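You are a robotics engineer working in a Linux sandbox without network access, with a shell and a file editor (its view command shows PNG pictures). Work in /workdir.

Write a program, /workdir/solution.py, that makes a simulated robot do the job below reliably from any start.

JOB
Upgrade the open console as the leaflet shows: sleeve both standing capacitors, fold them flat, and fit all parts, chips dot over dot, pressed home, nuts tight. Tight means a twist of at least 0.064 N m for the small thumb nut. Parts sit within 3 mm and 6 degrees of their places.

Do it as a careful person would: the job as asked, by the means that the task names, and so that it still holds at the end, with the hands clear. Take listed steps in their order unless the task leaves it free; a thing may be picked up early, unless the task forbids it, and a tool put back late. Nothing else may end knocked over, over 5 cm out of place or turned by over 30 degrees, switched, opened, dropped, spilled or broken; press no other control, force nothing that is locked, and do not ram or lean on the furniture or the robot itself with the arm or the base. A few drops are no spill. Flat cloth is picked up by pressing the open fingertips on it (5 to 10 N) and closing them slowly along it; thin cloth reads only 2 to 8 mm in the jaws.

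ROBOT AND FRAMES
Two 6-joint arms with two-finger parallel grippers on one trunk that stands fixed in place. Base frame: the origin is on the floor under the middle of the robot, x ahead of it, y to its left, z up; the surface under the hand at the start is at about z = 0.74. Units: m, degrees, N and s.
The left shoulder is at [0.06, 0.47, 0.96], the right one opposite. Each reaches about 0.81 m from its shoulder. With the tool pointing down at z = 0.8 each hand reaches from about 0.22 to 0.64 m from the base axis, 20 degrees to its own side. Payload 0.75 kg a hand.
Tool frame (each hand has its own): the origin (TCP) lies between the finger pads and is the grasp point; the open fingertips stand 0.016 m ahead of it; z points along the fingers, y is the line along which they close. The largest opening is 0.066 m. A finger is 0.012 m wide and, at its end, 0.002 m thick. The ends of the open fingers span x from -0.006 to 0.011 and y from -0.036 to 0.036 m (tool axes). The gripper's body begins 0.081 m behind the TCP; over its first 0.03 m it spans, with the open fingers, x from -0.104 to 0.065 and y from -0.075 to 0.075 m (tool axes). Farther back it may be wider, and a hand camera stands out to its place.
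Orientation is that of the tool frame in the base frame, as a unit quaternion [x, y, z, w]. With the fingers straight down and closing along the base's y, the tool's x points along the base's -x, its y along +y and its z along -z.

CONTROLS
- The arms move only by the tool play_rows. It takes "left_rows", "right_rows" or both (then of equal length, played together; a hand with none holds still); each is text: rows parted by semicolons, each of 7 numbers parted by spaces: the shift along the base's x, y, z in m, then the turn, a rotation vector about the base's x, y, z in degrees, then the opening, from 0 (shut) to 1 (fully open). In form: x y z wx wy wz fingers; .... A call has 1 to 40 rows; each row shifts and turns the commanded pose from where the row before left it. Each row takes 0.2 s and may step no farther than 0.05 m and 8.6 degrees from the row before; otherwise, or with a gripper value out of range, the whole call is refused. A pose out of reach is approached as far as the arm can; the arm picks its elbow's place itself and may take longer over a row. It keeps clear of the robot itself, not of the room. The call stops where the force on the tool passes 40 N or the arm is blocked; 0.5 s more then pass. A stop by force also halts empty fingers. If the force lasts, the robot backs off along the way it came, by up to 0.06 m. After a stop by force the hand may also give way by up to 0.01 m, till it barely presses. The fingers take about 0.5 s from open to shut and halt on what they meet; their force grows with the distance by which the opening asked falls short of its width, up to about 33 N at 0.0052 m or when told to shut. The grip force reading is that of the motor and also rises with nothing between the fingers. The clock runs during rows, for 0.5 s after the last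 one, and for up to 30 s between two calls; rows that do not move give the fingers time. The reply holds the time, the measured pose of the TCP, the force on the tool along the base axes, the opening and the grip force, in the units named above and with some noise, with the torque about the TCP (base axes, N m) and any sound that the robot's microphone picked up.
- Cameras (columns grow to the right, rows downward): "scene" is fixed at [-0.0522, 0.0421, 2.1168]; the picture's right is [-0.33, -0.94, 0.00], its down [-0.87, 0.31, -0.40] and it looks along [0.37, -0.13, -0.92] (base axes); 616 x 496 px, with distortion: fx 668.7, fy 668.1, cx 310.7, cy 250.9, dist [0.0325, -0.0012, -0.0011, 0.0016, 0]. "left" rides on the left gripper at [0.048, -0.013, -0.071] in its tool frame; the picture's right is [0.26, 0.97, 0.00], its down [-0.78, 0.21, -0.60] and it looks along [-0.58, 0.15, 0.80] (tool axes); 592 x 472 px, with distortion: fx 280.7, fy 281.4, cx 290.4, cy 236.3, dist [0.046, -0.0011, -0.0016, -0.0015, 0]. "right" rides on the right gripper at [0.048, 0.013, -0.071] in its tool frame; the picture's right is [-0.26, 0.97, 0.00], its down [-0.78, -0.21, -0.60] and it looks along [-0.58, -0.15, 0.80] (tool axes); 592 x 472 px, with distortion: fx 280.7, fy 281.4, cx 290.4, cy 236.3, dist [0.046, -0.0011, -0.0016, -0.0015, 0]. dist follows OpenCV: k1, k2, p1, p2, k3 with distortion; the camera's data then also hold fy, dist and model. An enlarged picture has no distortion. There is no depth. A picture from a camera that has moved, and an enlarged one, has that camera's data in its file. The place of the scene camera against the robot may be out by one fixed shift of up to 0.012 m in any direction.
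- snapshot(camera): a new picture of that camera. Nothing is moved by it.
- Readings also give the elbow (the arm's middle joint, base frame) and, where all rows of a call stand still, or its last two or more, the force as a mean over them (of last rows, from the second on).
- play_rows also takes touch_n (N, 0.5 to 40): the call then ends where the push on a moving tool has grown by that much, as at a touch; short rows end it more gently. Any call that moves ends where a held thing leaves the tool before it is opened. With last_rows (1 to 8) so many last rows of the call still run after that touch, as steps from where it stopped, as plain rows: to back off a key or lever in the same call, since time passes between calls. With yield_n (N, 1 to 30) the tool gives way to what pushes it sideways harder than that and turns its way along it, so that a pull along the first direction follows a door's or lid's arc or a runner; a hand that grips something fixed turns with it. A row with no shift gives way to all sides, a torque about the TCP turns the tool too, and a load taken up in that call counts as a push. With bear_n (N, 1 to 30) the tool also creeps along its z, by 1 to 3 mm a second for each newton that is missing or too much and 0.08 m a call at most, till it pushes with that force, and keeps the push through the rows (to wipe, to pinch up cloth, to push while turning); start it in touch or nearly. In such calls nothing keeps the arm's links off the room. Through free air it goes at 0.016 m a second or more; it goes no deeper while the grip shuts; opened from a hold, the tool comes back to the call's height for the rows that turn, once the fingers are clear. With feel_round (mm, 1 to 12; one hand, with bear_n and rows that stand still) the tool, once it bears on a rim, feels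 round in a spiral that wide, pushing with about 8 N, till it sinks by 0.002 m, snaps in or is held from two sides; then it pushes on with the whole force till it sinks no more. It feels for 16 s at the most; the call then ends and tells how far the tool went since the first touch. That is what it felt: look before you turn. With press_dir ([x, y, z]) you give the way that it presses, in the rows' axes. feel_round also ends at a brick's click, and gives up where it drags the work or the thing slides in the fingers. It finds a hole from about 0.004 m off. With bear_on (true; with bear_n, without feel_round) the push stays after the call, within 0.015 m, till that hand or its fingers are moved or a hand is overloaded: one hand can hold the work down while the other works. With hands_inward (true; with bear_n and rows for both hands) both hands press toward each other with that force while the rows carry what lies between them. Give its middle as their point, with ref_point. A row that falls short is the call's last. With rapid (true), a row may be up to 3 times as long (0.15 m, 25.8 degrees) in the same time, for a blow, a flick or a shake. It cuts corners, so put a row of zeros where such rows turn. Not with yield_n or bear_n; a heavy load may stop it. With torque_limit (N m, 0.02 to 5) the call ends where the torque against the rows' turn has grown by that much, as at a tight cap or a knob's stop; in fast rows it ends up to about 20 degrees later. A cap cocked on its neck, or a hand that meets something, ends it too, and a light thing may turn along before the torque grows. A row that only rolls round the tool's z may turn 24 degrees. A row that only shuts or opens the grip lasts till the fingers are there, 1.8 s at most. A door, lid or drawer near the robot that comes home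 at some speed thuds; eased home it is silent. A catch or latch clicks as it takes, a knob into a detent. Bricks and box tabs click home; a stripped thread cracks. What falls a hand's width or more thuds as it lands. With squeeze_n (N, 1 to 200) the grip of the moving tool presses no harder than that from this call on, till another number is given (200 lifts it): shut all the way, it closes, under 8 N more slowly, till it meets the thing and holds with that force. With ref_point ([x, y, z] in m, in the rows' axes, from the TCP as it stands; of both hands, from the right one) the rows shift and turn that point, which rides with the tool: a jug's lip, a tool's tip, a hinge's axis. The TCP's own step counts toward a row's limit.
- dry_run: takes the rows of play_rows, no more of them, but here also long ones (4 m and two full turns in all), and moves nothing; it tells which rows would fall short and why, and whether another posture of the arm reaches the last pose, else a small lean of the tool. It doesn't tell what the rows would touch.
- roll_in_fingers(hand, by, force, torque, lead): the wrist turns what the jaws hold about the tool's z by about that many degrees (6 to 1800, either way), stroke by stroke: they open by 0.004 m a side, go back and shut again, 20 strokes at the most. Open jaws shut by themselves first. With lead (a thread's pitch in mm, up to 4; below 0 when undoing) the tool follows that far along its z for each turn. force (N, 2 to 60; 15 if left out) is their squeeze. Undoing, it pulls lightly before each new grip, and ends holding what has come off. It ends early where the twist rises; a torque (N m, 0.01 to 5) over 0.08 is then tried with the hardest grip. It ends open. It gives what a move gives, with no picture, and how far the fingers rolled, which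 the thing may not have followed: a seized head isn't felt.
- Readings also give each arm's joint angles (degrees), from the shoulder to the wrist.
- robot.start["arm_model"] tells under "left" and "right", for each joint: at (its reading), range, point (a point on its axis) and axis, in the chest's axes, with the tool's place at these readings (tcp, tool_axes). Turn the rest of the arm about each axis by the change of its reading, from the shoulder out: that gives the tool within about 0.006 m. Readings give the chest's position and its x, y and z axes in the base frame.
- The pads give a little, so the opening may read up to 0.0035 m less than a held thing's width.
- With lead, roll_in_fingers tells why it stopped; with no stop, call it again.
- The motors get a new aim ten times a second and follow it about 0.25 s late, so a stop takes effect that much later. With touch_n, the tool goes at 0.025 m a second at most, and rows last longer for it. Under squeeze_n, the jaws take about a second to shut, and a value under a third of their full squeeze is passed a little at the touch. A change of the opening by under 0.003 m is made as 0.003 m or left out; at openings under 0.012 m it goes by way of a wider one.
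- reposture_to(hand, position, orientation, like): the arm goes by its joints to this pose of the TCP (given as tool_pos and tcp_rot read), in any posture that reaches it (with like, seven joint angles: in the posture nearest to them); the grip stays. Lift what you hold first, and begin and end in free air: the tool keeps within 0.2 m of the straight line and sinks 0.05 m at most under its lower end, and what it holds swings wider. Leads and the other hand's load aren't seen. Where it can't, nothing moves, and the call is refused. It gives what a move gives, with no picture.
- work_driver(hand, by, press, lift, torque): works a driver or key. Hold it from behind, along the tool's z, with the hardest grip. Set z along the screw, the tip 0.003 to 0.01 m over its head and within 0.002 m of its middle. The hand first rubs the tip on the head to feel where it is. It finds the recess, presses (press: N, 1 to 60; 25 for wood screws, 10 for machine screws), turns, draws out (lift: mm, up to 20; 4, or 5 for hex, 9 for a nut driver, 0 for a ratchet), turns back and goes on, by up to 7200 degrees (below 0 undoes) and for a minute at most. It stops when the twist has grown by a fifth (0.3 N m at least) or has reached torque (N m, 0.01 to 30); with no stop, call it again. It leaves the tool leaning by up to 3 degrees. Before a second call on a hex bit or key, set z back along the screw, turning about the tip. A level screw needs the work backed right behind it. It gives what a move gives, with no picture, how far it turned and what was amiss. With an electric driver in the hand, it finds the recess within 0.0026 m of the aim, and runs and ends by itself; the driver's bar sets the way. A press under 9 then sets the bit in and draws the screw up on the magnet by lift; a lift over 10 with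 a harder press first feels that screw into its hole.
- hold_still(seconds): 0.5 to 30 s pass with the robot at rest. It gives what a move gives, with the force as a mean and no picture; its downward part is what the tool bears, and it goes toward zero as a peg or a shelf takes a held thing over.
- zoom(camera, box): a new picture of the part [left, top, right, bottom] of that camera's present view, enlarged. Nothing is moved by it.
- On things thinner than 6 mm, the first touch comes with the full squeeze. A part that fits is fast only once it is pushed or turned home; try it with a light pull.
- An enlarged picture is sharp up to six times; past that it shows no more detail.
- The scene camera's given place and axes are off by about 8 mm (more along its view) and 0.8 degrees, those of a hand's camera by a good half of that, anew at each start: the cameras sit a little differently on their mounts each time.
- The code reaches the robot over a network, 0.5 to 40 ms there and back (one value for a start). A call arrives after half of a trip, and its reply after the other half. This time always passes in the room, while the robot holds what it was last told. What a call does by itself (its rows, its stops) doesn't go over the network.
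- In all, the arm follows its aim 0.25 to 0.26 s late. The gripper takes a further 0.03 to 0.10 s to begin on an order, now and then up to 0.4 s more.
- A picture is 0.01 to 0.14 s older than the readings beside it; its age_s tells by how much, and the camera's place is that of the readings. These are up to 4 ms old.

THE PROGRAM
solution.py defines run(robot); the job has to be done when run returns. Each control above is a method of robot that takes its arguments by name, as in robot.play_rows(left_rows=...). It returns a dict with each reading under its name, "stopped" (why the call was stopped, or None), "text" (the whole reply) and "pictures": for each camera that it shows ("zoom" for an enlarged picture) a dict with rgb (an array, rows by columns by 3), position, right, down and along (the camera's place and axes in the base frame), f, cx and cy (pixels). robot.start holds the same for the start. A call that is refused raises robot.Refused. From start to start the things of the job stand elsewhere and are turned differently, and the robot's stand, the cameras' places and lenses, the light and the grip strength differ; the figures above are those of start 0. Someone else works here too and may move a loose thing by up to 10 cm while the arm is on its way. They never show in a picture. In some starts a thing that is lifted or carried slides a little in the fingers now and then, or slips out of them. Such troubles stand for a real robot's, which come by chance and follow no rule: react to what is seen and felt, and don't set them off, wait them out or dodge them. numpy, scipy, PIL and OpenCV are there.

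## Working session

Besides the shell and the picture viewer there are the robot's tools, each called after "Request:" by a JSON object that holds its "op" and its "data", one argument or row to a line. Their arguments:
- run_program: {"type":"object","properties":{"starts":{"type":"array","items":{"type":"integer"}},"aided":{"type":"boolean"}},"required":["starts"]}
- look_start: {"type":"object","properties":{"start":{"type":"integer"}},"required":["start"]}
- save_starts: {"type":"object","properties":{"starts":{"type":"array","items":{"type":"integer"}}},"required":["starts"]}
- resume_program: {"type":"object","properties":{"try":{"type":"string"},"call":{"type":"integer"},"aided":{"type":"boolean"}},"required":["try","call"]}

Start 0 reads:
t: 0.0
left_tool_pos: [0.3498, 0.0538, 0.9635]
left_tcp_rot: [0.001, 1.0, 0.005, -0.004]
left_force: [0.1, -0.1, 0.2]
left_ft_torque: [-0.07, 0.01, 0.0]
left_finger_gap: 0.066
left_gripper_force: 0.0
left_joint angles: [55.1, 32.2, 0.0, 61.4, 0.1, 87.1, 55.0]
left_elbow: [0.18, 0.2979, 1.182]
right_tool_pos: [0.3745, -0.4026, 1.0038]
right_tcp_rot: [-0.001, 1.0, -0.002, -0.004]
right_force: [0.2, -0.3, -0.4]
right_ft_torque: [-0.02, 0.01, 0.02]
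right_finger_gap: 0.066
right_gripper_force: 0.1
right_joint angles: [12.1, -5.6, 0.0, 107.3, -0.1, 78.9, 12.0]
right_elbow: [0.089, -0.4639, 1.2639]
chest position: [0.0001, 0.0, 0.96]
chest axes: [[1.0, 0.0, 0.0], [0.0, 1.0, 0.0], [0.0, 0.0, 1.0]]
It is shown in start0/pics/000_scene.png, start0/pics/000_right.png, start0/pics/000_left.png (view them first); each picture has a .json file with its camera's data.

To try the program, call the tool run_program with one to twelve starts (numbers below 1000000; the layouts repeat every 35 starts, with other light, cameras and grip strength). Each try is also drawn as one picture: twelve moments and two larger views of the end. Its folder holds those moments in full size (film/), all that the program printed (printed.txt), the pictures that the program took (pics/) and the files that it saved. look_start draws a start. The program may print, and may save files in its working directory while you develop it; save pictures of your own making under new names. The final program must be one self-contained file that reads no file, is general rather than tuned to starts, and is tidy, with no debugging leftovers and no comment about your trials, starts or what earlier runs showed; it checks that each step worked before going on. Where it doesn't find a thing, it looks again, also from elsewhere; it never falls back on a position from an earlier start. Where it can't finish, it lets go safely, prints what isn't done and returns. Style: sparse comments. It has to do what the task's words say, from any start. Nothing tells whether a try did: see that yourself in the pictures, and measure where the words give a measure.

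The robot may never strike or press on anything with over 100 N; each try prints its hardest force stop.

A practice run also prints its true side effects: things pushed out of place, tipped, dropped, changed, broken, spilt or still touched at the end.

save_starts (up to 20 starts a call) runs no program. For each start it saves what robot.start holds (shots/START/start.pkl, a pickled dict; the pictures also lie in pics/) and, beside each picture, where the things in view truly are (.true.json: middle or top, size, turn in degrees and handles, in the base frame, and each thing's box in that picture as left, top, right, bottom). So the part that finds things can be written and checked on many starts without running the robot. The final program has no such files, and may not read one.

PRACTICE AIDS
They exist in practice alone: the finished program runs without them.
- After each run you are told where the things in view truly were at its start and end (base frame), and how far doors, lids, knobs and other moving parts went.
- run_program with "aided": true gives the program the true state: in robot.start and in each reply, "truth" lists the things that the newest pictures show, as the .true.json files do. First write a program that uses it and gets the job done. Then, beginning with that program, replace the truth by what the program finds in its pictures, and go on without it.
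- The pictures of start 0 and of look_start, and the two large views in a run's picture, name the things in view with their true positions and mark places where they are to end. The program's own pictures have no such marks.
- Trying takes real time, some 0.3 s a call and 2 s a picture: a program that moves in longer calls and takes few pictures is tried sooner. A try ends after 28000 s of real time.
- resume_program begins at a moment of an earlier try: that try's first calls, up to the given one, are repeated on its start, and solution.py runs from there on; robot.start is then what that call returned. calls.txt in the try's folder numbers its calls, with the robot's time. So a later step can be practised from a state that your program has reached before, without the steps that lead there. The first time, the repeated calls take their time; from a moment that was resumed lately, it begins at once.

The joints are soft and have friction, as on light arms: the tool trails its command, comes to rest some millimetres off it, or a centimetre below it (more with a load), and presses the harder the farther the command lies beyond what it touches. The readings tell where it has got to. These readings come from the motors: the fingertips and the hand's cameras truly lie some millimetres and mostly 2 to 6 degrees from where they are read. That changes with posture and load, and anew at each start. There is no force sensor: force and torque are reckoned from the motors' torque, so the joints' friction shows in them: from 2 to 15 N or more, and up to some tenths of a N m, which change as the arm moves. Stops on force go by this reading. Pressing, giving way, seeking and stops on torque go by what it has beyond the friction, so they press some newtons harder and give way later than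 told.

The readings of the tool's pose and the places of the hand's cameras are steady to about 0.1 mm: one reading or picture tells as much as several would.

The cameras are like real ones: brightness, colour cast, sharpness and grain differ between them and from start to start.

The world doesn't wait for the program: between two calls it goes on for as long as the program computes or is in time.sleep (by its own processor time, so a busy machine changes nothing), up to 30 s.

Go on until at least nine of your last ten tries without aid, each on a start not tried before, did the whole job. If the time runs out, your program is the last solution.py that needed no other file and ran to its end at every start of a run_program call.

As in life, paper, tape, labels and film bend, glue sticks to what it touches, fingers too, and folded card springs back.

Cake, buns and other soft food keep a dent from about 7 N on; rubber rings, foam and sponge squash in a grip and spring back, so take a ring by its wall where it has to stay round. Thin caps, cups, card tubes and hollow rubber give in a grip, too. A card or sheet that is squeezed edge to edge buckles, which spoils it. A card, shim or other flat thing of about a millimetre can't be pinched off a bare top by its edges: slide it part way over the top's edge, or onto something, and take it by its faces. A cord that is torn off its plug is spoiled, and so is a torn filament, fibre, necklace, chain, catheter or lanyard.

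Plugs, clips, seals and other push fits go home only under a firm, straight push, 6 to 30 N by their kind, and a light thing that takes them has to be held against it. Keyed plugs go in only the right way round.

```bash
cd /workdir; ls -laR . | head -60; cat start0/pics/*.json
```

```text
.:
total 16
drwxr-xr-x  4 agent agent 4096 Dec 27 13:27 .
drwxr-xr-x 22 root  root  4096 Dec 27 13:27 ..
drwxr-xr-x  2 agent agent 4096 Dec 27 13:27 pics
drwxr-xr-x  3 agent agent 4096 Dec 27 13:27 start0

./pics:
total 8
drwxr-xr-x 2 agent agent 4096 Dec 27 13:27 .
drwxr-xr-x 4 agent agent 4096 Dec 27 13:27 ..

./start0:
total 12
drwxr-xr-x 3 agent agent 4096 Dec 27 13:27 .
drwxr-xr-x 4 agent agent 4096 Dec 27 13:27 ..
drwxr-xr-x 2 agent agent 4096 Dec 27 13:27 pics

./start0/pics:
total 1292
drwxr-xr-x 2 agent agent   4096 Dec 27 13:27 .
drwxr-xr-x 3 agent agent   4096 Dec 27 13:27 ..
-rw-r--r-- 1 agent agent    274 Jan  1  1970 000_left.json
-rw-r--r-- 1 agent agent 386377 Jan  1  1970 000_left.png
-rw-r--r-- 1 agent agent    279 Jan  1  1970 000_right.json
-rw-r--r-- 1 agent agent 413523 Jan  1  1970 000_right.png
-rw-r--r-- 1 agent agent    278 Jan  1  1970 000_scene.json
-rw-r--r-- 1 agent agent 497835 Jan  1  1970 000_scene.png
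{"position": [0.3015, 0.0394, 1.0347], "right": [-0.254, 0.9671, 0.0117], "down": [0.7807, 0.1978, 0.5927], "along": [0.571, 0.1597, -0.8053], "f": 280.7, "cx": 290.4, "cy": 236.3, "fy": 281.4, "dist": [0.046, -0.0011, -0.0016, -0.0015, 0], "model": "radial", "age_s": 0.03}{"position": [0.3274, -0.3911, 1.075], "right": [0.2558, 0.9667, -0.0051], "down": [0.7812, -0.2036, 0.5901], "along": [0.5694, -0.1548, -0.8073], "f": 280.7, "cx": 290.4, "cy": 236.3, "fy": 281.4, "dist": [0.046, -0.0011, -0.0016, -0.0015, 0], "model": "radial", "age_s": 0.042}{"position": [-0.0522, 0.0421, 2.1168], "right": [-0.3331, -0.9429, 0.0], "down": [-0.8653, 0.3057, -0.3972], "along": [0.3745, -0.1323, -0.9177], "f": 668.7, "cx": 310.7, "cy": 250.9, "fy": 668.1, "dist": [0.0325, -0.0012, -0.0011, 0.0016, 0], "model": "radial", "age_s": 0.02}
```

View /workdir/start0/pics/000_scene.png

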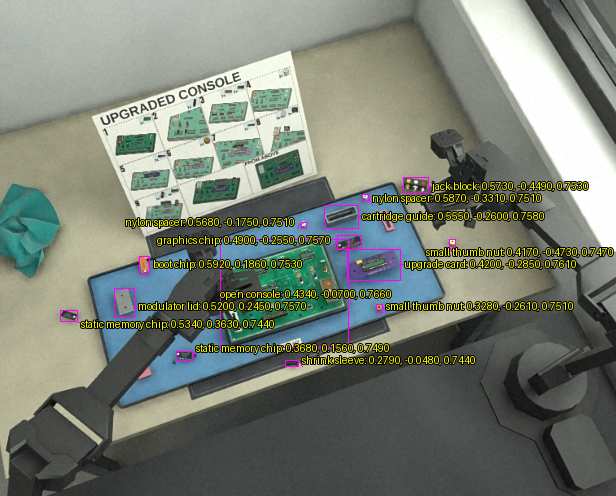

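View /workdir/start0/pics/000_right.png

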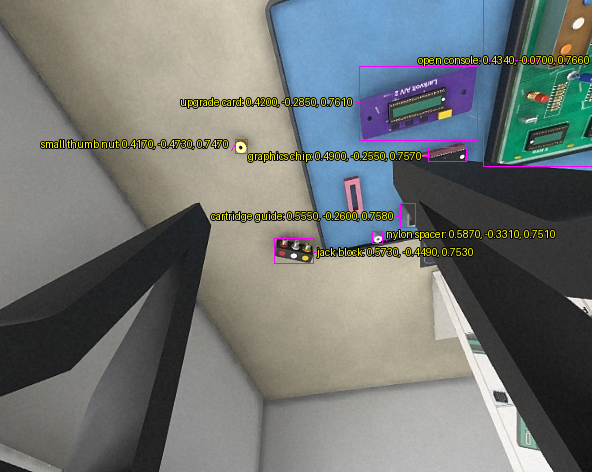

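View /workdir/start0/pics/000_left.png

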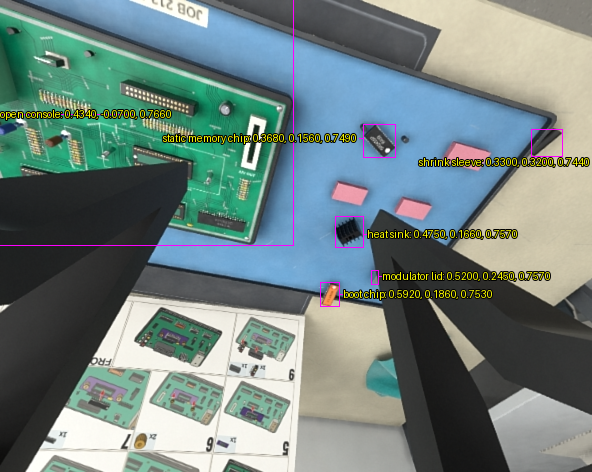

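Request:
{"op": "save_starts", "data": {
  "starts": [0,1,2,3,4,5,6,7,8,9,10,11,12,13,14,15,16,17,18,19]
}}

```text
shots/0: start.pkl, pics/000_scene.true.json, pics/000_right.true.json, pics/000_left.true.json
shots/1: start.pkl, pics/000_scene.true.json, pics/000_right.true.json, pics/000_left.true.json
shots/2: start.pkl, pics/000_scene.true.json, pics/000_right.true.json, pics/000_left.true.json
shots/3: start.pkl, pics/000_scene.true.json, pics/000_right.true.json, pics/000_left.true.json
shots/4: start.pkl, pics/000_scene.true.json, pics/000_right.true.json, pics/000_left.true.json
shots/5: start.pkl, pics/000_scene.true.json, pics/000_right.true.json, pics/000_left.true.json
shots/6: start.pkl, pics/000_scene.true.json, pics/000_right.true.json, pics/000_left.true.json
shots/7: start.pkl, pics/000_scene.true.json, pics/000_right.true.json, pics/000_left.true.json
shots/8: start.pkl, pics/000_scene.true.json, pics/000_right.true.json, pics/000_left.true.json
shots/9: start.pkl, pics/000_scene.true.json, pics/000_right.true.json, pics/000_left.true.json
shots/10: start.pkl, pics/000_scene.true.json, pics/000_right.true.json, pics/000_left.true.json
shots/11: start.pkl, pics/000_scene.true.json, pics/000_right.true.json, pics/000_left.true.json
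shots/12: start.pkl, pics/000_scene.true.json, pics/000_right.true.json, pics/000_left.true.json
shots/13: start.pkl, pics/000_scene.true.json, pics/000_right.true.json, pics/000_left.true.json
shots/14: start.pkl, pics/000_scene.true.json, pics/000_right.true.json, pics/000_left.true.json
shots/15: start.pkl, pics/000_scene.true.json, pics/000_right.true.json, pics/000_left.true.json
shots/16: start.pkl, pics/000_scene.true.json, pics/000_right.true.json, pics/000_left.true.json
shots/17: start.pkl, pics/000_scene.true.json, pics/000_right.true.json, pics/000_left.true.json
shots/18: start.pkl, pics/000_scene.true.json, pics/000_right.true.json, pics/000_left.true.json
shots/19: start.pkl, pics/000_scene.true.json, pics/000_right.true.json, pics/000_left.true.json
```

```bash
cd /workdir; nproc; free -g; python3 -V; python3 -c "import cv2, numpy, scipy; print(cv2.__version__, numpy.__version__, scipy.__version__)"; pip list 2>/dev/null | head -80; which gcc g++ cc; ls shots shots/0 shots/0/pics; cat shots/0/pics/*scene.true.json
```

```text
2
               total        used        free      shared  buff/cache   available
Mem:               3           0           3           0           0           3
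Swap:              0           0           0
Python 3.13.15
4.12.0 2.3.5 1.16.1
shots:
0
1
10
11
12
13
14
15
16
17
18
19
2
3
4
5
6
7
8
9

shots/0:
pics
start.pkl

shots/0/pics:
000_left.json
000_left.png
000_left.true.json
000_right.json
000_right.png
000_right.true.json
000_scene.json
000_scene.png
000_scene.true.json
{"time_s": 0.0, "things": [{"name": "open console", "centre": [0.434, -0.07, 0.766], "size": [0.262, 0.172, 0.042], "yaw": 89.0, "tilt": 0, "foot_top_z": [0.745, 0.787], "box": [220, 239, 348, 347]}, {"name": "shrink sleeve", "centre": [0.279, -0.048, 0.744], "size": [0.008, 0.008, 0.026], "yaw": -118.0, "tilt": 90, "foot_top_z": [0.74, 0.748], "box": [285, 360, 298, 366]}, {"name": "shrink sleeve", "centre": [0.33, 0.32, 0.744], "size": [0.008, 0.008, 0.026], "yaw": -17.0, "tilt": 90, "foot_top_z": [0.74, 0.748]}, {"name": "nylon spacer", "centre": [0.568, -0.175, 0.751], "size": [0.011, 0.011, 0.011], "yaw": -127.0, "tilt": 0, "foot_top_z": [0.745, 0.756], "box": [301, 222, 306, 228]}, {"name": "nylon spacer", "centre": [0.587, -0.331, 0.751], "size": [0.011, 0.011, 0.011], "yaw": -92.0, "tilt": 0, "foot_top_z": [0.745, 0.756], "box": [362, 194, 368, 201]}, {"name": "heat sink", "centre": [0.475, 0.166, 0.757], "size": [0.026, 0.016, 0.025], "yaw": 139.0, "tilt": 0, "foot_top_z": [0.745, 0.77]}, {"name": "cartridge guide", "centre": [0.555, -0.26, 0.758], "size": [0.072, 0.022, 0.026], "yaw": -90.0, "tilt": 0, "foot_top_z": [0.745, 0.771], "box": [324, 205, 358, 228]}, {"name": "static memory chip", "centre": [0.368, 0.156, 0.749], "size": [0.032, 0.016, 0.008], "yaw": -117.0, "tilt": 0, "foot_top_z": [0.745, 0.753], "box": [176, 351, 192, 360]}, {"name": "static memory chip", "centre": [0.534, 0.363, 0.744], "size": [0.032, 0.016, 0.008], "yaw": 52.0, "tilt":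 0, "foot_top_z": [0.74, 0.748], "box": [60, 310, 77, 321]}, {"name": "boot chip", "centre": [0.592, 0.186, 0.753], "size": [0.037, 0.016, 0.008], "yaw": -4.0, "tilt": 14, "foot_top_z": [0.744, 0.761], "box": [139, 256, 149, 274]}, {"name": "upgrade card", "centre": [0.42, -0.285, 0.761], "size": [0.108, 0.04, 0.016], "yaw": -90.0, "tilt": 0, "foot_top_z": [0.753, 0.769], "box": [347, 249, 400, 280]}, {"name": "small thumb nut", "centre": [0.328, -0.261, 0.751], "size": [0.013, 0.013, 0.013], "yaw": -75.0, "tilt": 0, "foot_top_z": [0.745, 0.758], "box": [376, 304, 382, 312]}, {"name": "small thumb nut", "centre": [0.417, -0.473, 0.747], "size": [0.013, 0.013, 0.013], "yaw": 93.0, "tilt": 0, "foot_top_z": [0.74, 0.753], "box": [449, 239, 455, 246]}, {"name": "graphics chip", "centre": [0.49, -0.255, 0.757], "size": [0.053, 0.016, 0.008], "yaw": -90.0, "tilt": 0, "foot_top_z": [0.753, 0.761], "box": [337, 235, 361, 249]}, {"name": "modulator lid", "centre": [0.52, 0.245, 0.757], "size": [0.031, 0.055, 0.01], "yaw": -90.0, "tilt": 0, "foot_top_z": [0.752, 0.762], "box": [114, 288, 134, 316]}, {"name": "jack block", "centre": [0.573, -0.449, 0.753], "size": [0.026, 0.054, 0.027], "yaw": 150.0, "tilt": 0, "foot_top_z": [0.74, 0.767], "box": [403, 177, 428, 192]}]}which: no gcc in (/usr/local/sbin:/usr/local/bin:/usr/sbin:/usr/bin:/sbin:/bin)
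which: no g++ in (/usr/local/sbin:/usr/local/bin:/usr/sbin:/usr/bin:/sbin:/bin)
which: no cc in (/usr/local/sbin:/usr/local/bin:/usr/sbin:/usr/bin:/sbin:/bin)
```

```bash
cd /workdir; cat > solution.py <<'E'
import numpy as np, pickle
def run(robot):
    print(robot.start['text'])
    for k,v in robot.start.items():
        if k not in ('pictures','text'): print(k, v)
    print([m for m in dir(robot)])
    for box in ([90,50,320,225],[92,80,194,162],[160,60,262,142],[215,50,317,132],[105,140,207,222],[165,130,267,212],[220,120,322,202]):
        r=robot.zoom(camera='scene',box=box)
        print(r['text']); print({k:(v if k!='rgb' else v.shape) for k,v in r['pictures']['zoom'].items()})
    r=robot.play_rows(left_rows=';'.join(['0 0.045 0.005 0 0 0 1']*7))
    print(r['text'], r['pictures'].keys())
    r=robot.snapshot(camera='scene')
    for box in ([200,225,360,355],[210,235,312,317],[260,235,362,317],[210,275,312,357],[260,275,362,357],[320,170,470,290],[50,240,200,400],[320,190,422,272]):
        r=robot.zoom(camera='scene',box=box)
E
python3 -c "
import pickle
d=pickle.load(open('shots/0/start.pkl','rb'))
for k,v in d.items():
    if k!='pictures': print(k,v)
"
```

```text
stopped None
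text t: 0.0
left_tool_pos: [0.3498, 0.0538, 0.9635]
left_tcp_rot: [0.001, 1.0, 0.005, -0.004]
left_force: [0.1, -0.1, 0.2]
left_ft_torque: [-0.07, 0.01, 0.0]
left_finger_gap: 0.066
left_gripper_force: 0.0
left_joint angles: [55.1, 32.2, 0.0, 61.4, 0.1, 87.1, 55.0]
left_elbow: [0.18, 0.2979, 1.182]
right_tool_pos: [0.3745, -0.4026, 1.0038]
right_tcp_rot: [-0.001, 1.0, -0.002, -0.004]
right_force: [0.2, -0.3, -0.4]
right_ft_torque: [-0.02, 0.01, 0.02]
right_finger_gap: 0.066
right_gripper_force: 0.1
right_joint angles: [12.1, -5.6, 0.0, 107.3, -0.1, 78.9, 12.0]
right_elbow: [0.089, -0.4639, 1.2639]
chest position: [0.0001, 0.0, 0.96]
chest axes: [[1.0, 0.0, 0.0], [0.0, 1.0, 0.0], [0.0, 0.0, 1.0]]
t 0.0
left_tool_pos [0.3498, 0.0538, 0.9635]
left_tcp_rot [0.001, 1.0, 0.005, -0.004]
left_force [0.1, -0.1, 0.2]
left_ft_torque [-0.07, 0.01, 0.0]
left_finger_gap 0.066
left_gripper_force 0.0
left_joint angles [55.1, 32.2, 0.0, 61.4, 0.1, 87.1, 55.0]
left_elbow [0.18, 0.2979, 1.182]
right_tool_pos [0.3745, -0.4026, 1.0038]
right_tcp_rot [-0.001, 1.0, -0.002, -0.004]
right_force [0.2, -0.3, -0.4]
right_ft_torque [-0.02, 0.01, 0.02]
right_finger_gap 0.066
right_gripper_force 0.1
right_joint angles [12.1, -5.6, 0.0, 107.3, -0.1, 78.9, 12.0]
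right_elbow [0.089, -0.4639, 1.2639]
chest position [0.0001, 0.0, 0.96]
chest axes [[1.0, 0.0, 0.0], [0.0, 1.0, 0.0], [0.0, 0.0, 1.0]]
arm_model {'left': {'at': [55.12, 32.2, 0.0, 61.42, 0.09, 87.13, 54.98], 'range': [[-175.0, 175.0], [-104.0, 70.0], [0.0, 0.0], [2.0, 178.0], [-175.0, 175.0], [-105.0, 126.0], [-175.0, 175.0]], 'point': [[0.06, 0.47, -0.048], [0.06, 0.47, 0.0], [0.06, 0.47, 0.0], [0.1802, 0.2975, 0.2221], [0.2944, 0.1338, 0.2095], [0.3514, 0.0519, 0.2032], [0.3505, 0.0529, 0.0985]], 'axis': [[0.0, 0.0, -1.0], [0.8203, 0.5719, 0.0], [0.0, 0.0, 0.0], [0.8203, 0.5719, 0.0], [-0.5707, 0.8187, 0.0631], [0.8203, 0.5719, -0.0016], [0.0087, -0.0098, 0.9999]], 'slides': [False, False, False, False, False, False, False], 'tcp': [0.3498, 0.0539, 0.0035], 'tool_axes': [[-1.0, 0.0016, 0.008], [0.0017, 1.0, 0.0098], [-0.0079, 0.0098, -0.9999]]}, 'right': {'at': [12.13, -5.62, 0.0, 107.33, -0.06, 78.9, 12.05], 'range': [[-175.0, 175.0], [-104.0, 70.0], [0.0, 0.0], [2.0, 178.0], [-175.0, 175.0], [-105.0, 126.0], [-175.0, 175.0]], 'point': [[0.06, -0.47, -0.0481], [0.06, -0.47, 0.0], [0.06, -0.47, 0.0], [0.0892, -0.4637, 0.3044], [0.2807, -0.4226, 0.2638], [0.3764, -0.402, 0.2435], [0.3753, -0.4023, 0.1388]], 'axis': [[0.0, 0.0, 1.0], [-0.2102, 0.9777, 0.0], [0.0, 0.0, 0.0], [-0.2102, 0.9777, 0.0], [0.9573, 0.2058, -0.2029], [-0.2104, 0.9776, -0.001], [-0.0101, -0.0032, -0.9999]], 'slides': [False, False, False, False, False, False, False], 'tcp': [0.3745, -0.4026, 0.0438], 'tool_axes': [[-1.0, -0.0009, 0.0093], [-0.0009, 1.0, -0.0032], [-0.0093, -0.0032, -1.0]]}}
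```

Request:
{"op": "run_program", "data": {
  "starts": [0],
  "aided": true
}}

```text
start 0: the program ran to its end; ended at 2 s after 17 calls; force stops 0; side effects: none; picture: runs/002_start0/film.png
truly, at the start (base frame, m): open console middle [0.434, -0.07, 0.766], turned 89.0 degrees; shrink sleeve middle [0.279, -0.048, 0.744], turned -118.0 degrees; shrink sleeve middle [0.33, 0.32, 0.744], turned -17.0 degrees; nylon spacer middle [0.568, -0.175, 0.751], turned -127.0 degrees; nylon spacer middle [0.587, -0.331, 0.751], turned -92.0 degrees; heat sink middle [0.475, 0.166, 0.757], turned 139.0 degrees; cartridge guide middle [0.555, -0.26, 0.758], turned -90.0 degrees; static memory chip middle [0.368, 0.156, 0.749], turned -117.0 degrees; static memory chip middle [0.534, 0.363, 0.744], turned 52.0 degrees; boot chip middle [0.592, 0.186, 0.753], turned -4.0 degrees; upgrade card middle [0.42, -0.285, 0.761], turned -90.0 degrees; small thumb nut middle [0.328, -0.261, 0.751], turned -75.0 degrees; small thumb nut middle [0.417, -0.473, 0.747], turned 93.0 degrees; graphics chip middle [0.49, -0.255, 0.757], turned -90.0 degrees; modulator lid middle [0.52, 0.245, 0.757], turned -90.0 degrees; jack block middle [0.573, -0.449, 0.753], turned 150.0 degrees
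truly, at the end (base frame, m): open console middle [0.434, -0.07, 0.766], turned 89.0 degrees; shrink sleeve middle [0.279, -0.048, 0.744], turned -118.0 degrees; shrink sleeve middle [0.33, 0.32, 0.744], turned -17.0 degrees; nylon spacer middle [0.568, -0.175, 0.751], turned -127.0 degrees; nylon spacer middle [0.587, -0.331, 0.751], turned -92.0 degrees; heat sink middle [0.475, 0.166, 0.757], turned 139.0 degrees; cartridge guide middle [0.555, -0.26, 0.758], turned -90.0 degrees; static memory chip middle [0.368, 0.156, 0.749], turned -117.0 degrees; static memory chip middle [0.534, 0.363, 0.744], turned 52.0 degrees; boot chip middle [0.592, 0.186, 0.753], turned -4.0 degrees; upgrade card middle [0.42, -0.285, 0.761], turned -90.0 degrees; small thumb nut middle [0.328, -0.261, 0.751], turned -75.0 degrees; small thumb nut middle [0.417, -0.473, 0.747], turned 93.0 degrees; graphics chip middle [0.49, -0.255, 0.757], turned -90.0 degrees; modulator lid middle [0.52, 0.245, 0.757], turned -90.0 degrees; jack block middle [0.573, -0.449, 0.753], turned 150.0 degrees
1, -0.9429,  0.    ]), 'down': array([-0.8653,  0.3057, -0.3972]), 'along': array([ 0.3745, -0.1323, -0.9177]), 'f': 4052.1, 'cx': 1321.4, 'cy': 1035.0, 'age_s': 0.03, 'rgb': (500, 616, 3)}
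6.05 times; it has an f, cx and cy of its own
{'position': array([-0.0522,  0.0421,  2.1168]), 'right': array([-0.3331, -0.9429,  0.    ]), 'down': array([-0.8653,  0.3057, -0.3972]), 'along': array([ 0.3745, -0.1323, -0.9177]), 'f': 4045.7, 'cx': 909.9, 'cy': 1155.0, 'age_s': 0.036, 'rgb': (500, 616, 3)}
6.05 times; it has an f, cx and cy of its own
{'position': array([-0.0522,  0.0421,  2.1168]), 'right': array([-0.3331, -0.9429,  0.    ]), 'down': array([-0.8653,  0.3057, -0.3972]), 'along': array([ 0.3745, -0.1323, -0.9177]), 'f': 4045.7, 'cx': 578.1, 'cy': 1215.4, 'age_s': 0.033, 'rgb': (500, 616, 3)}
6.05 times; it has an f, cx and cy of its own
{'position': array([-0.0522,  0.0421,  2.1168]), 'right': array([-0.3331, -0.9429,  0.    ]), 'down': array([-0.8653,  0.3057, -0.3972]), 'along': array([ 0.3745, -0.1323, -0.9177]), 'f': 4048.9, 'cx': 1243.2, 'cy': 672.8, 'age_s': 0.039, 'rgb': (500, 616, 3)}
6.04 times; it has an f, cx and cy of its own
{'position': array([-0.0522,  0.0421,  2.1168]), 'right': array([-0.3331, -0.9429,  0.    ]), 'down': array([-0.8653,  0.3057, -0.3972]), 'along': array([ 0.3745, -0.1323, -0.9177]), 'f': 4039.2, 'cx': 879.5, 'cy': 732.4, 'age_s': 0.036, 'rgb': (500, 616, 3)}
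6.04 times; it has an f, cx and cy of its own
{'position': array([-0.0522,  0.0421,  2.1168]), 'right': array([-0.3331, -0.9429,  0.    ]), 'down': array([-0.8653,  0.3057, -0.3972]), 'along': array([ 0.3745, -0.1323, -0.9177]), 'f': 4039.2, 'cx': 547.8, 'cy': 792.9, 'age_s': 0.042, 'rgb': (500, 616, 3)}
t: 2.2
left_tool_pos: [0.3509, 0.3647, 1.002]
left_tcp_rot: [0.002, 1.0, -0.001, -0.009]
left_force: [8.5, -2.9, 0.7]
left_ft_torque: [-0.05, -0.25, 0.01]
left_finger_gap: 0.066
left_gripper_force: 0.1
left_joint angles: [19.6, -7.5, 0.0, 109.8, 0.5, 78.7, 19.2]
left_elbow: [0.0782, 0.4632, 1.265]
right_tool_pos: [0.3744, -0.4025, 1.0037]
right_tcp_rot: [0.0, 1.0, -0.002, -0.004]
right_force: [1.4, -0.4, 1.3]
right_ft_torque: [0.03, 0.23, 0.02]
right_finger_gap: 0.066
right_gripper_force: 0.1
right_joint angles: [12.2, -5.6, 0.0, 107.4, -0.1, 78.9, 12.1]
right_elbow: [0.089, -0.4639, 1.2639]
left joints allow a turn about the tool's z of: [190.0, -150.0]
chest position: [0.0001, 0.0, 0.96]
chest axes: [[1.0, 0.0, 0.0], [0.0, 1.0, 0.0], [0.0, 0.0, 1.0]] dict_keys([])
```

```bash
cd /workdir; ls -R runs/002_start0; head -c 6000 runs/002_start0/printed.txt | tail -c 4500; cat runs/002_start0/calls.txt
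```

```text
runs/002_start0:
calls.txt
film
film.png
pics
printed.txt
solution.py

runs/002_start0/film:
00_0s.png
01_0s.png
02_0s.png
03_2s.png
04_2s.png
05_2s.png
06_2s.png
07_2s.png
08_2s.png
09_2s.png
10_2s.png
11_2s.png

runs/002_start0/pics:
000_left.json
000_left.png
000_right.json
000_right.png
000_scene.json
000_scene.png
001_zoom.json
001_zoom.png
002_zoom.json
002_zoom.png
003_zoom.json
003_zoom.png
004_zoom.json
004_zoom.png
005_zoom.json
005_zoom.png
006_zoom.json
006_zoom.png
007_zoom.json
007_zoom.png
009_scene.json
009_scene.png
010_zoom.json
010_zoom.png
011_zoom.json
011_zoom.png
012_zoom.json
012_zoom.png
013_zoom.json
013_zoom.png
014_zoom.json
014_zoom.png
015_zoom.json
015_zoom.png
016_zoom.json
016_zoom.png
017_zoom.json
017_zoom.png
 'tilt': 0, 'foot_top_z': [0.745, 0.787]}, {'name': 'shrink sleeve', 'centre': [0.279, -0.048, 0.744], 'size': [0.008, 0.008, 0.026], 'yaw': -118.0, 'tilt': 90, 'foot_top_z': [0.74, 0.748]}, {'name': 'shrink sleeve', 'centre': [0.33, 0.32, 0.744], 'size': [0.008, 0.008, 0.026], 'yaw': -17.0, 'tilt': 90, 'foot_top_z': [0.74, 0.748]}, {'name': 'nylon spacer', 'centre': [0.568, -0.175, 0.751], 'size': [0.011, 0.011, 0.011], 'yaw': -127.0, 'tilt': 0, 'foot_top_z': [0.745, 0.756]}, {'name': 'nylon spacer', 'centre': [0.587, -0.331, 0.751], 'size': [0.011, 0.011, 0.011], 'yaw': -92.0, 'tilt': 0, 'foot_top_z': [0.745, 0.756]}, {'name': 'heat sink', 'centre': [0.475, 0.166, 0.757], 'size': [0.026, 0.016, 0.025], 'yaw': 139.0, 'tilt': 0, 'foot_top_z': [0.745, 0.77]}, {'name': 'cartridge guide', 'centre': [0.555, -0.26, 0.758], 'size': [0.072, 0.022, 0.026], 'yaw': -90.0, 'tilt': 0, 'foot_top_z': [0.745, 0.771]}, {'name': 'static memory chip', 'centre': [0.368, 0.156, 0.749], 'size': [0.032, 0.016, 0.008], 'yaw': -117.0, 'tilt':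 0, 'foot_top_z': [0.745, 0.753]}, {'name': 'static memory chip', 'centre': [0.534, 0.363, 0.744], 'size': [0.032, 0.016, 0.008], 'yaw': 52.0, 'tilt': 0, 'foot_top_z': [0.74, 0.748]}, {'name': 'boot chip', 'centre': [0.592, 0.186, 0.753], 'size': [0.037, 0.016, 0.008], 'yaw': -4.0, 'tilt': 14, 'foot_top_z': [0.744, 0.761]}, {'name': 'upgrade card', 'centre': [0.42, -0.285, 0.761], 'size': [0.108, 0.04, 0.016], 'yaw': -90.0, 'tilt': 0, 'foot_top_z': [0.753, 0.769]}, {'name': 'small thumb nut', 'centre': [0.328, -0.261, 0.751], 'size': [0.013, 0.013, 0.013], 'yaw': -75.0, 'tilt': 0, 'foot_top_z': [0.745, 0.758]}, {'name': 'small thumb nut', 'centre': [0.417, -0.473, 0.747], 'size': [0.013, 0.013, 0.013], 'yaw': 93.0, 'tilt': 0, 'foot_top_z': [0.74, 0.753]}, {'name': 'graphics chip', 'centre': [0.49, -0.255, 0.757], 'size': [0.053, 0.016, 0.008], 'yaw': -90.0, 'tilt': 0, 'foot_top_z': [0.753, 0.761]}, {'name': 'modulator lid', 'centre': [0.52, 0.245, 0.757], 'size': [0.031, 0.055, 0.01], 'yaw': -90.0, 'tilt': 0, 'foot_top_z': [0.752, 0.762]}, {'name': 'jack block', 'centre': [0.573, -0.449, 0.753], 'size': [0.026, 0.054, 0.027], 'yaw': 150.0, 'tilt': 0, 'foot_top_z': [0.74, 0.767]}]
arm_model {'left': {'at': [55.12, 32.2, 0.0, 61.42, 0.09, 87.13, 54.98], 'range': [[-175.0, 175.0], [-104.0, 70.0], [0.0, 0.0], [2.0, 178.0], [-175.0, 175.0], [-105.0, 126.0], [-175.0, 175.0]], 'point': [[0.06, 0.47, -0.048], [0.06, 0.47, 0.0], [0.06, 0.47, 0.0], [0.1802, 0.2975, 0.2221], [0.2944, 0.1338, 0.2095], [0.3514, 0.0519, 0.2032], [0.3505, 0.0529, 0.0985]], 'axis': [[0.0, 0.0, -1.0], [0.8203, 0.5719, 0.0], [0.0, 0.0, 0.0], [0.8203, 0.5719, 0.0], [-0.5707, 0.8187, 0.0631], [0.8203, 0.5719, -0.0016], [0.0087, -0.0098, 0.9999]], 'slides': [False, False, False, False, False, False, False],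 'tcp': [0.3498, 0.0539, 0.0035], 'tool_axes': [[-1.0, 0.0016, 0.008], [0.0017, 1.0, 0.0098], [-0.0079, 0.0098, -0.9999]]}, 'right': {'at': [12.13, -5.62, 0.0, 107.33, -0.06, 78.9, 12.05], 'range': [[-175.0, 175.0], [-104.0, 70.0], [0.0, 0.0], [2.0, 178.0], [-175.0, 175.0], [-105.0, 126.0], [-175.0, 175.0]], 'point': [[0.06, -0.47, -0.0481], [0.06, -0.47, 0.0], [0.06, -0.47, 0.0], [0.0892, -0.4637, 0.3044], [0.2807, -0.4226, 0.2638], [0.3764, -0.402, 0.2435], [0.3753, -0.4023, 0.1388]], 'axis': [[0.0, 0.0, 1.0], [-0.2102, 0.9777, 0.0], [0.0, 0.0, 0.0], [-0.2102, 0.9777, 0.0], [0.9573, 0.2058, -0.2029], [-0.2104, 0.9776, -0.001], [-0.0101, -0.0032, -0.9999]], 'slides': [False, False, False, False, False, False, False], 'tcp': [0.3745, -0.4026, 0.0438], 'tool_axes': [[-1.0, -0.0009, 0.0093], [-0.0009, 1.0, -0.0032], [-0.0093, -0.0032, -1.0]]}}
['Refused', '__class__', '__delattr__', '__dict__', '__dir__', '__doc__', '__eq__', '__firstlineno__', '__format__', '__ge__', '__getattr__', '__getattribute__', '__getstate__', '__gt__', '__hash__', '__init__', '__init_subclass__', '__le__', '__lt__', '__module__', '__ne__', '__new__', '__reduce__', '__reduce_ex__', '__repr__', '__setattr__', '__sizeof__', '__static_attributes__', '__str__', '__subclasshook__', '__weakref__', '_answer', '_n', 'start']
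2.68 times; it has an f, cx and cy of its own
{'position': array([-0.0522,  0.0421,  2.1168]), 'right': array([-0.3331, -0.9429,  0.    ]), 'down': array([-0.8653,  0.3057, -0.3972]), 'along': array([ 0.3745, -0.1323, -0.9177]), 'f': 1794.1, 'cx': 590.9, 'cy': 553.5, 'age_s': 0.033, 'rgb': (500, 616, 3)}
6.06 times; it has an f, cx and cy of its own
{'p1 0.1 s zoom
2 0.1 s zoom
3 0.1 s zoom
4 0.2 s zoom
5 0.2 s zoom
6 0.2 s zoom
7 0.3 s zoom
8 2.2 s play_rows
9 2.2 s snapshot
10 2.3 s zoom
11 2.3 s zoom
12 2.4 s zoom
13 2.4 s zoom
14 2.4 s zoom
15 2.4 s zoom
16 2.5 s zoom
17 2.5 s zoom
```

View /workdir/runs/002_start0/film.png

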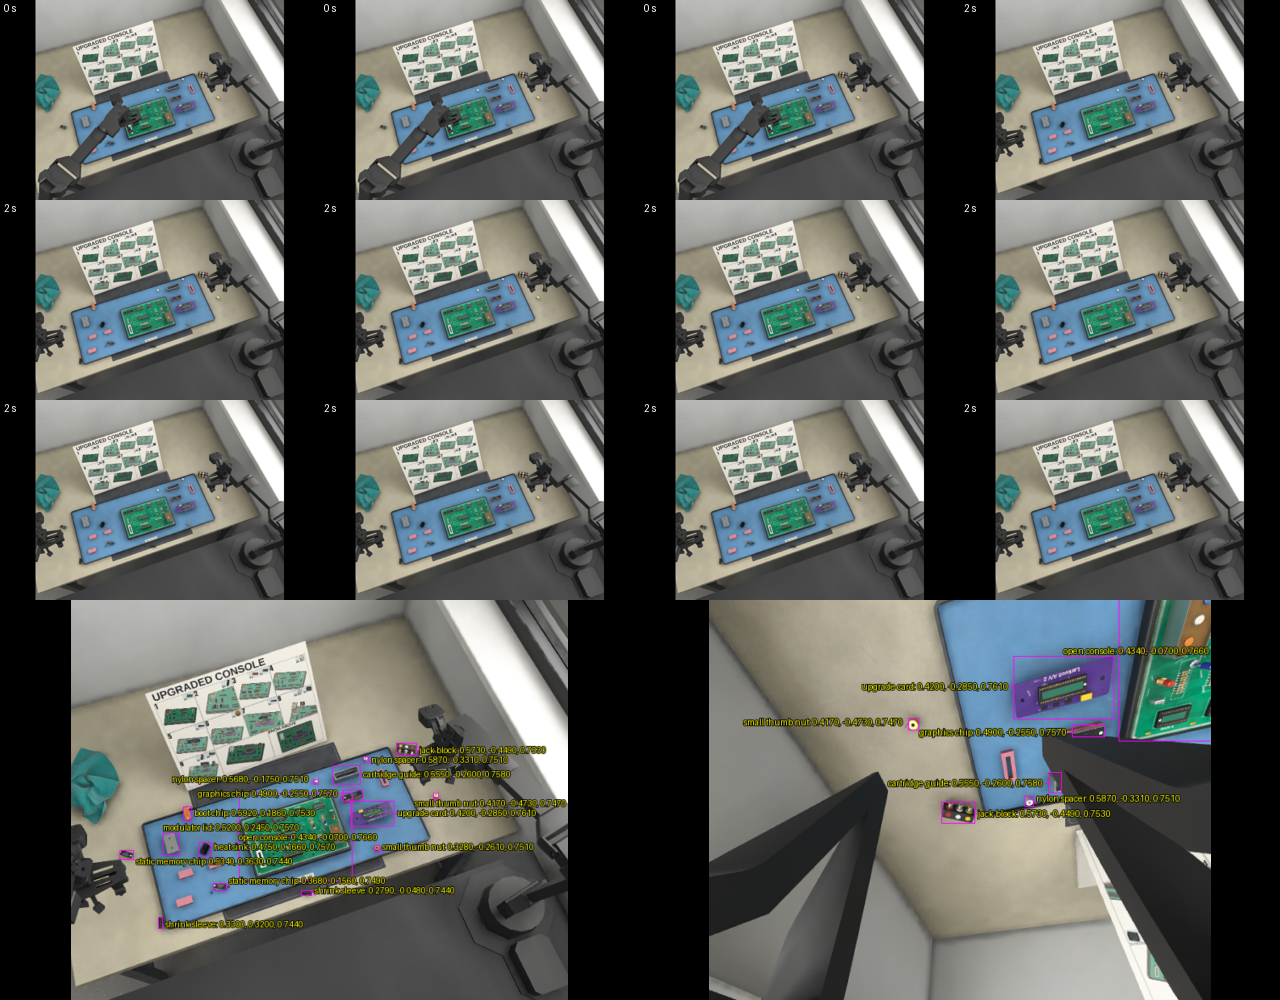

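```bash
cd /workdir; mkdir -p tmp; cat > mont.py <<'E'
import sys,cv2,numpy as np
def mont(out,files,cols=2,scale=1.0):
    ims=[cv2.imread(f) if isinstance(f,str) else f for f in files]
    h=max(i.shape[0] for i in ims);w=max(i.shape[1] for i in ims)
    rows=(len(ims)+cols-1)//cols
    M=np.zeros((rows*h,cols*w,3),np.uint8)
    for k,i in enumerate(ims):
        M[k//cols*h:k//cols*h+i.shape[0],k%cols*w:k%cols*w+i.shape[1]]=i
    if scale!=1: M=cv2.resize(M,None,fx=scale,fy=scale,interpolation=cv2.INTER_CUBIC if scale>1 else cv2.INTER_AREA)
    cv2.imwrite(out,M)
if __name__=='__main__':
    mont(sys.argv[1],sys.argv[4:],int(sys.argv[2]),float(sys.argv[3]))
E
P=runs/002_start0/pics; python3 mont.py tmp/a.png 3 1 $P/00[2-7]_zoom.png;python3 mont.py tmp/b.png 2 1.3 $P/01[1-4]_zoom.png; python3 mont.py tmp/c.png 2 1.3 $P/010_zoom.png $P/01[5-7]_zoom.png; python3 mont.py tmp/d.png 1 2.5 $P/001_zoom.png
```

```text
(no output)
```

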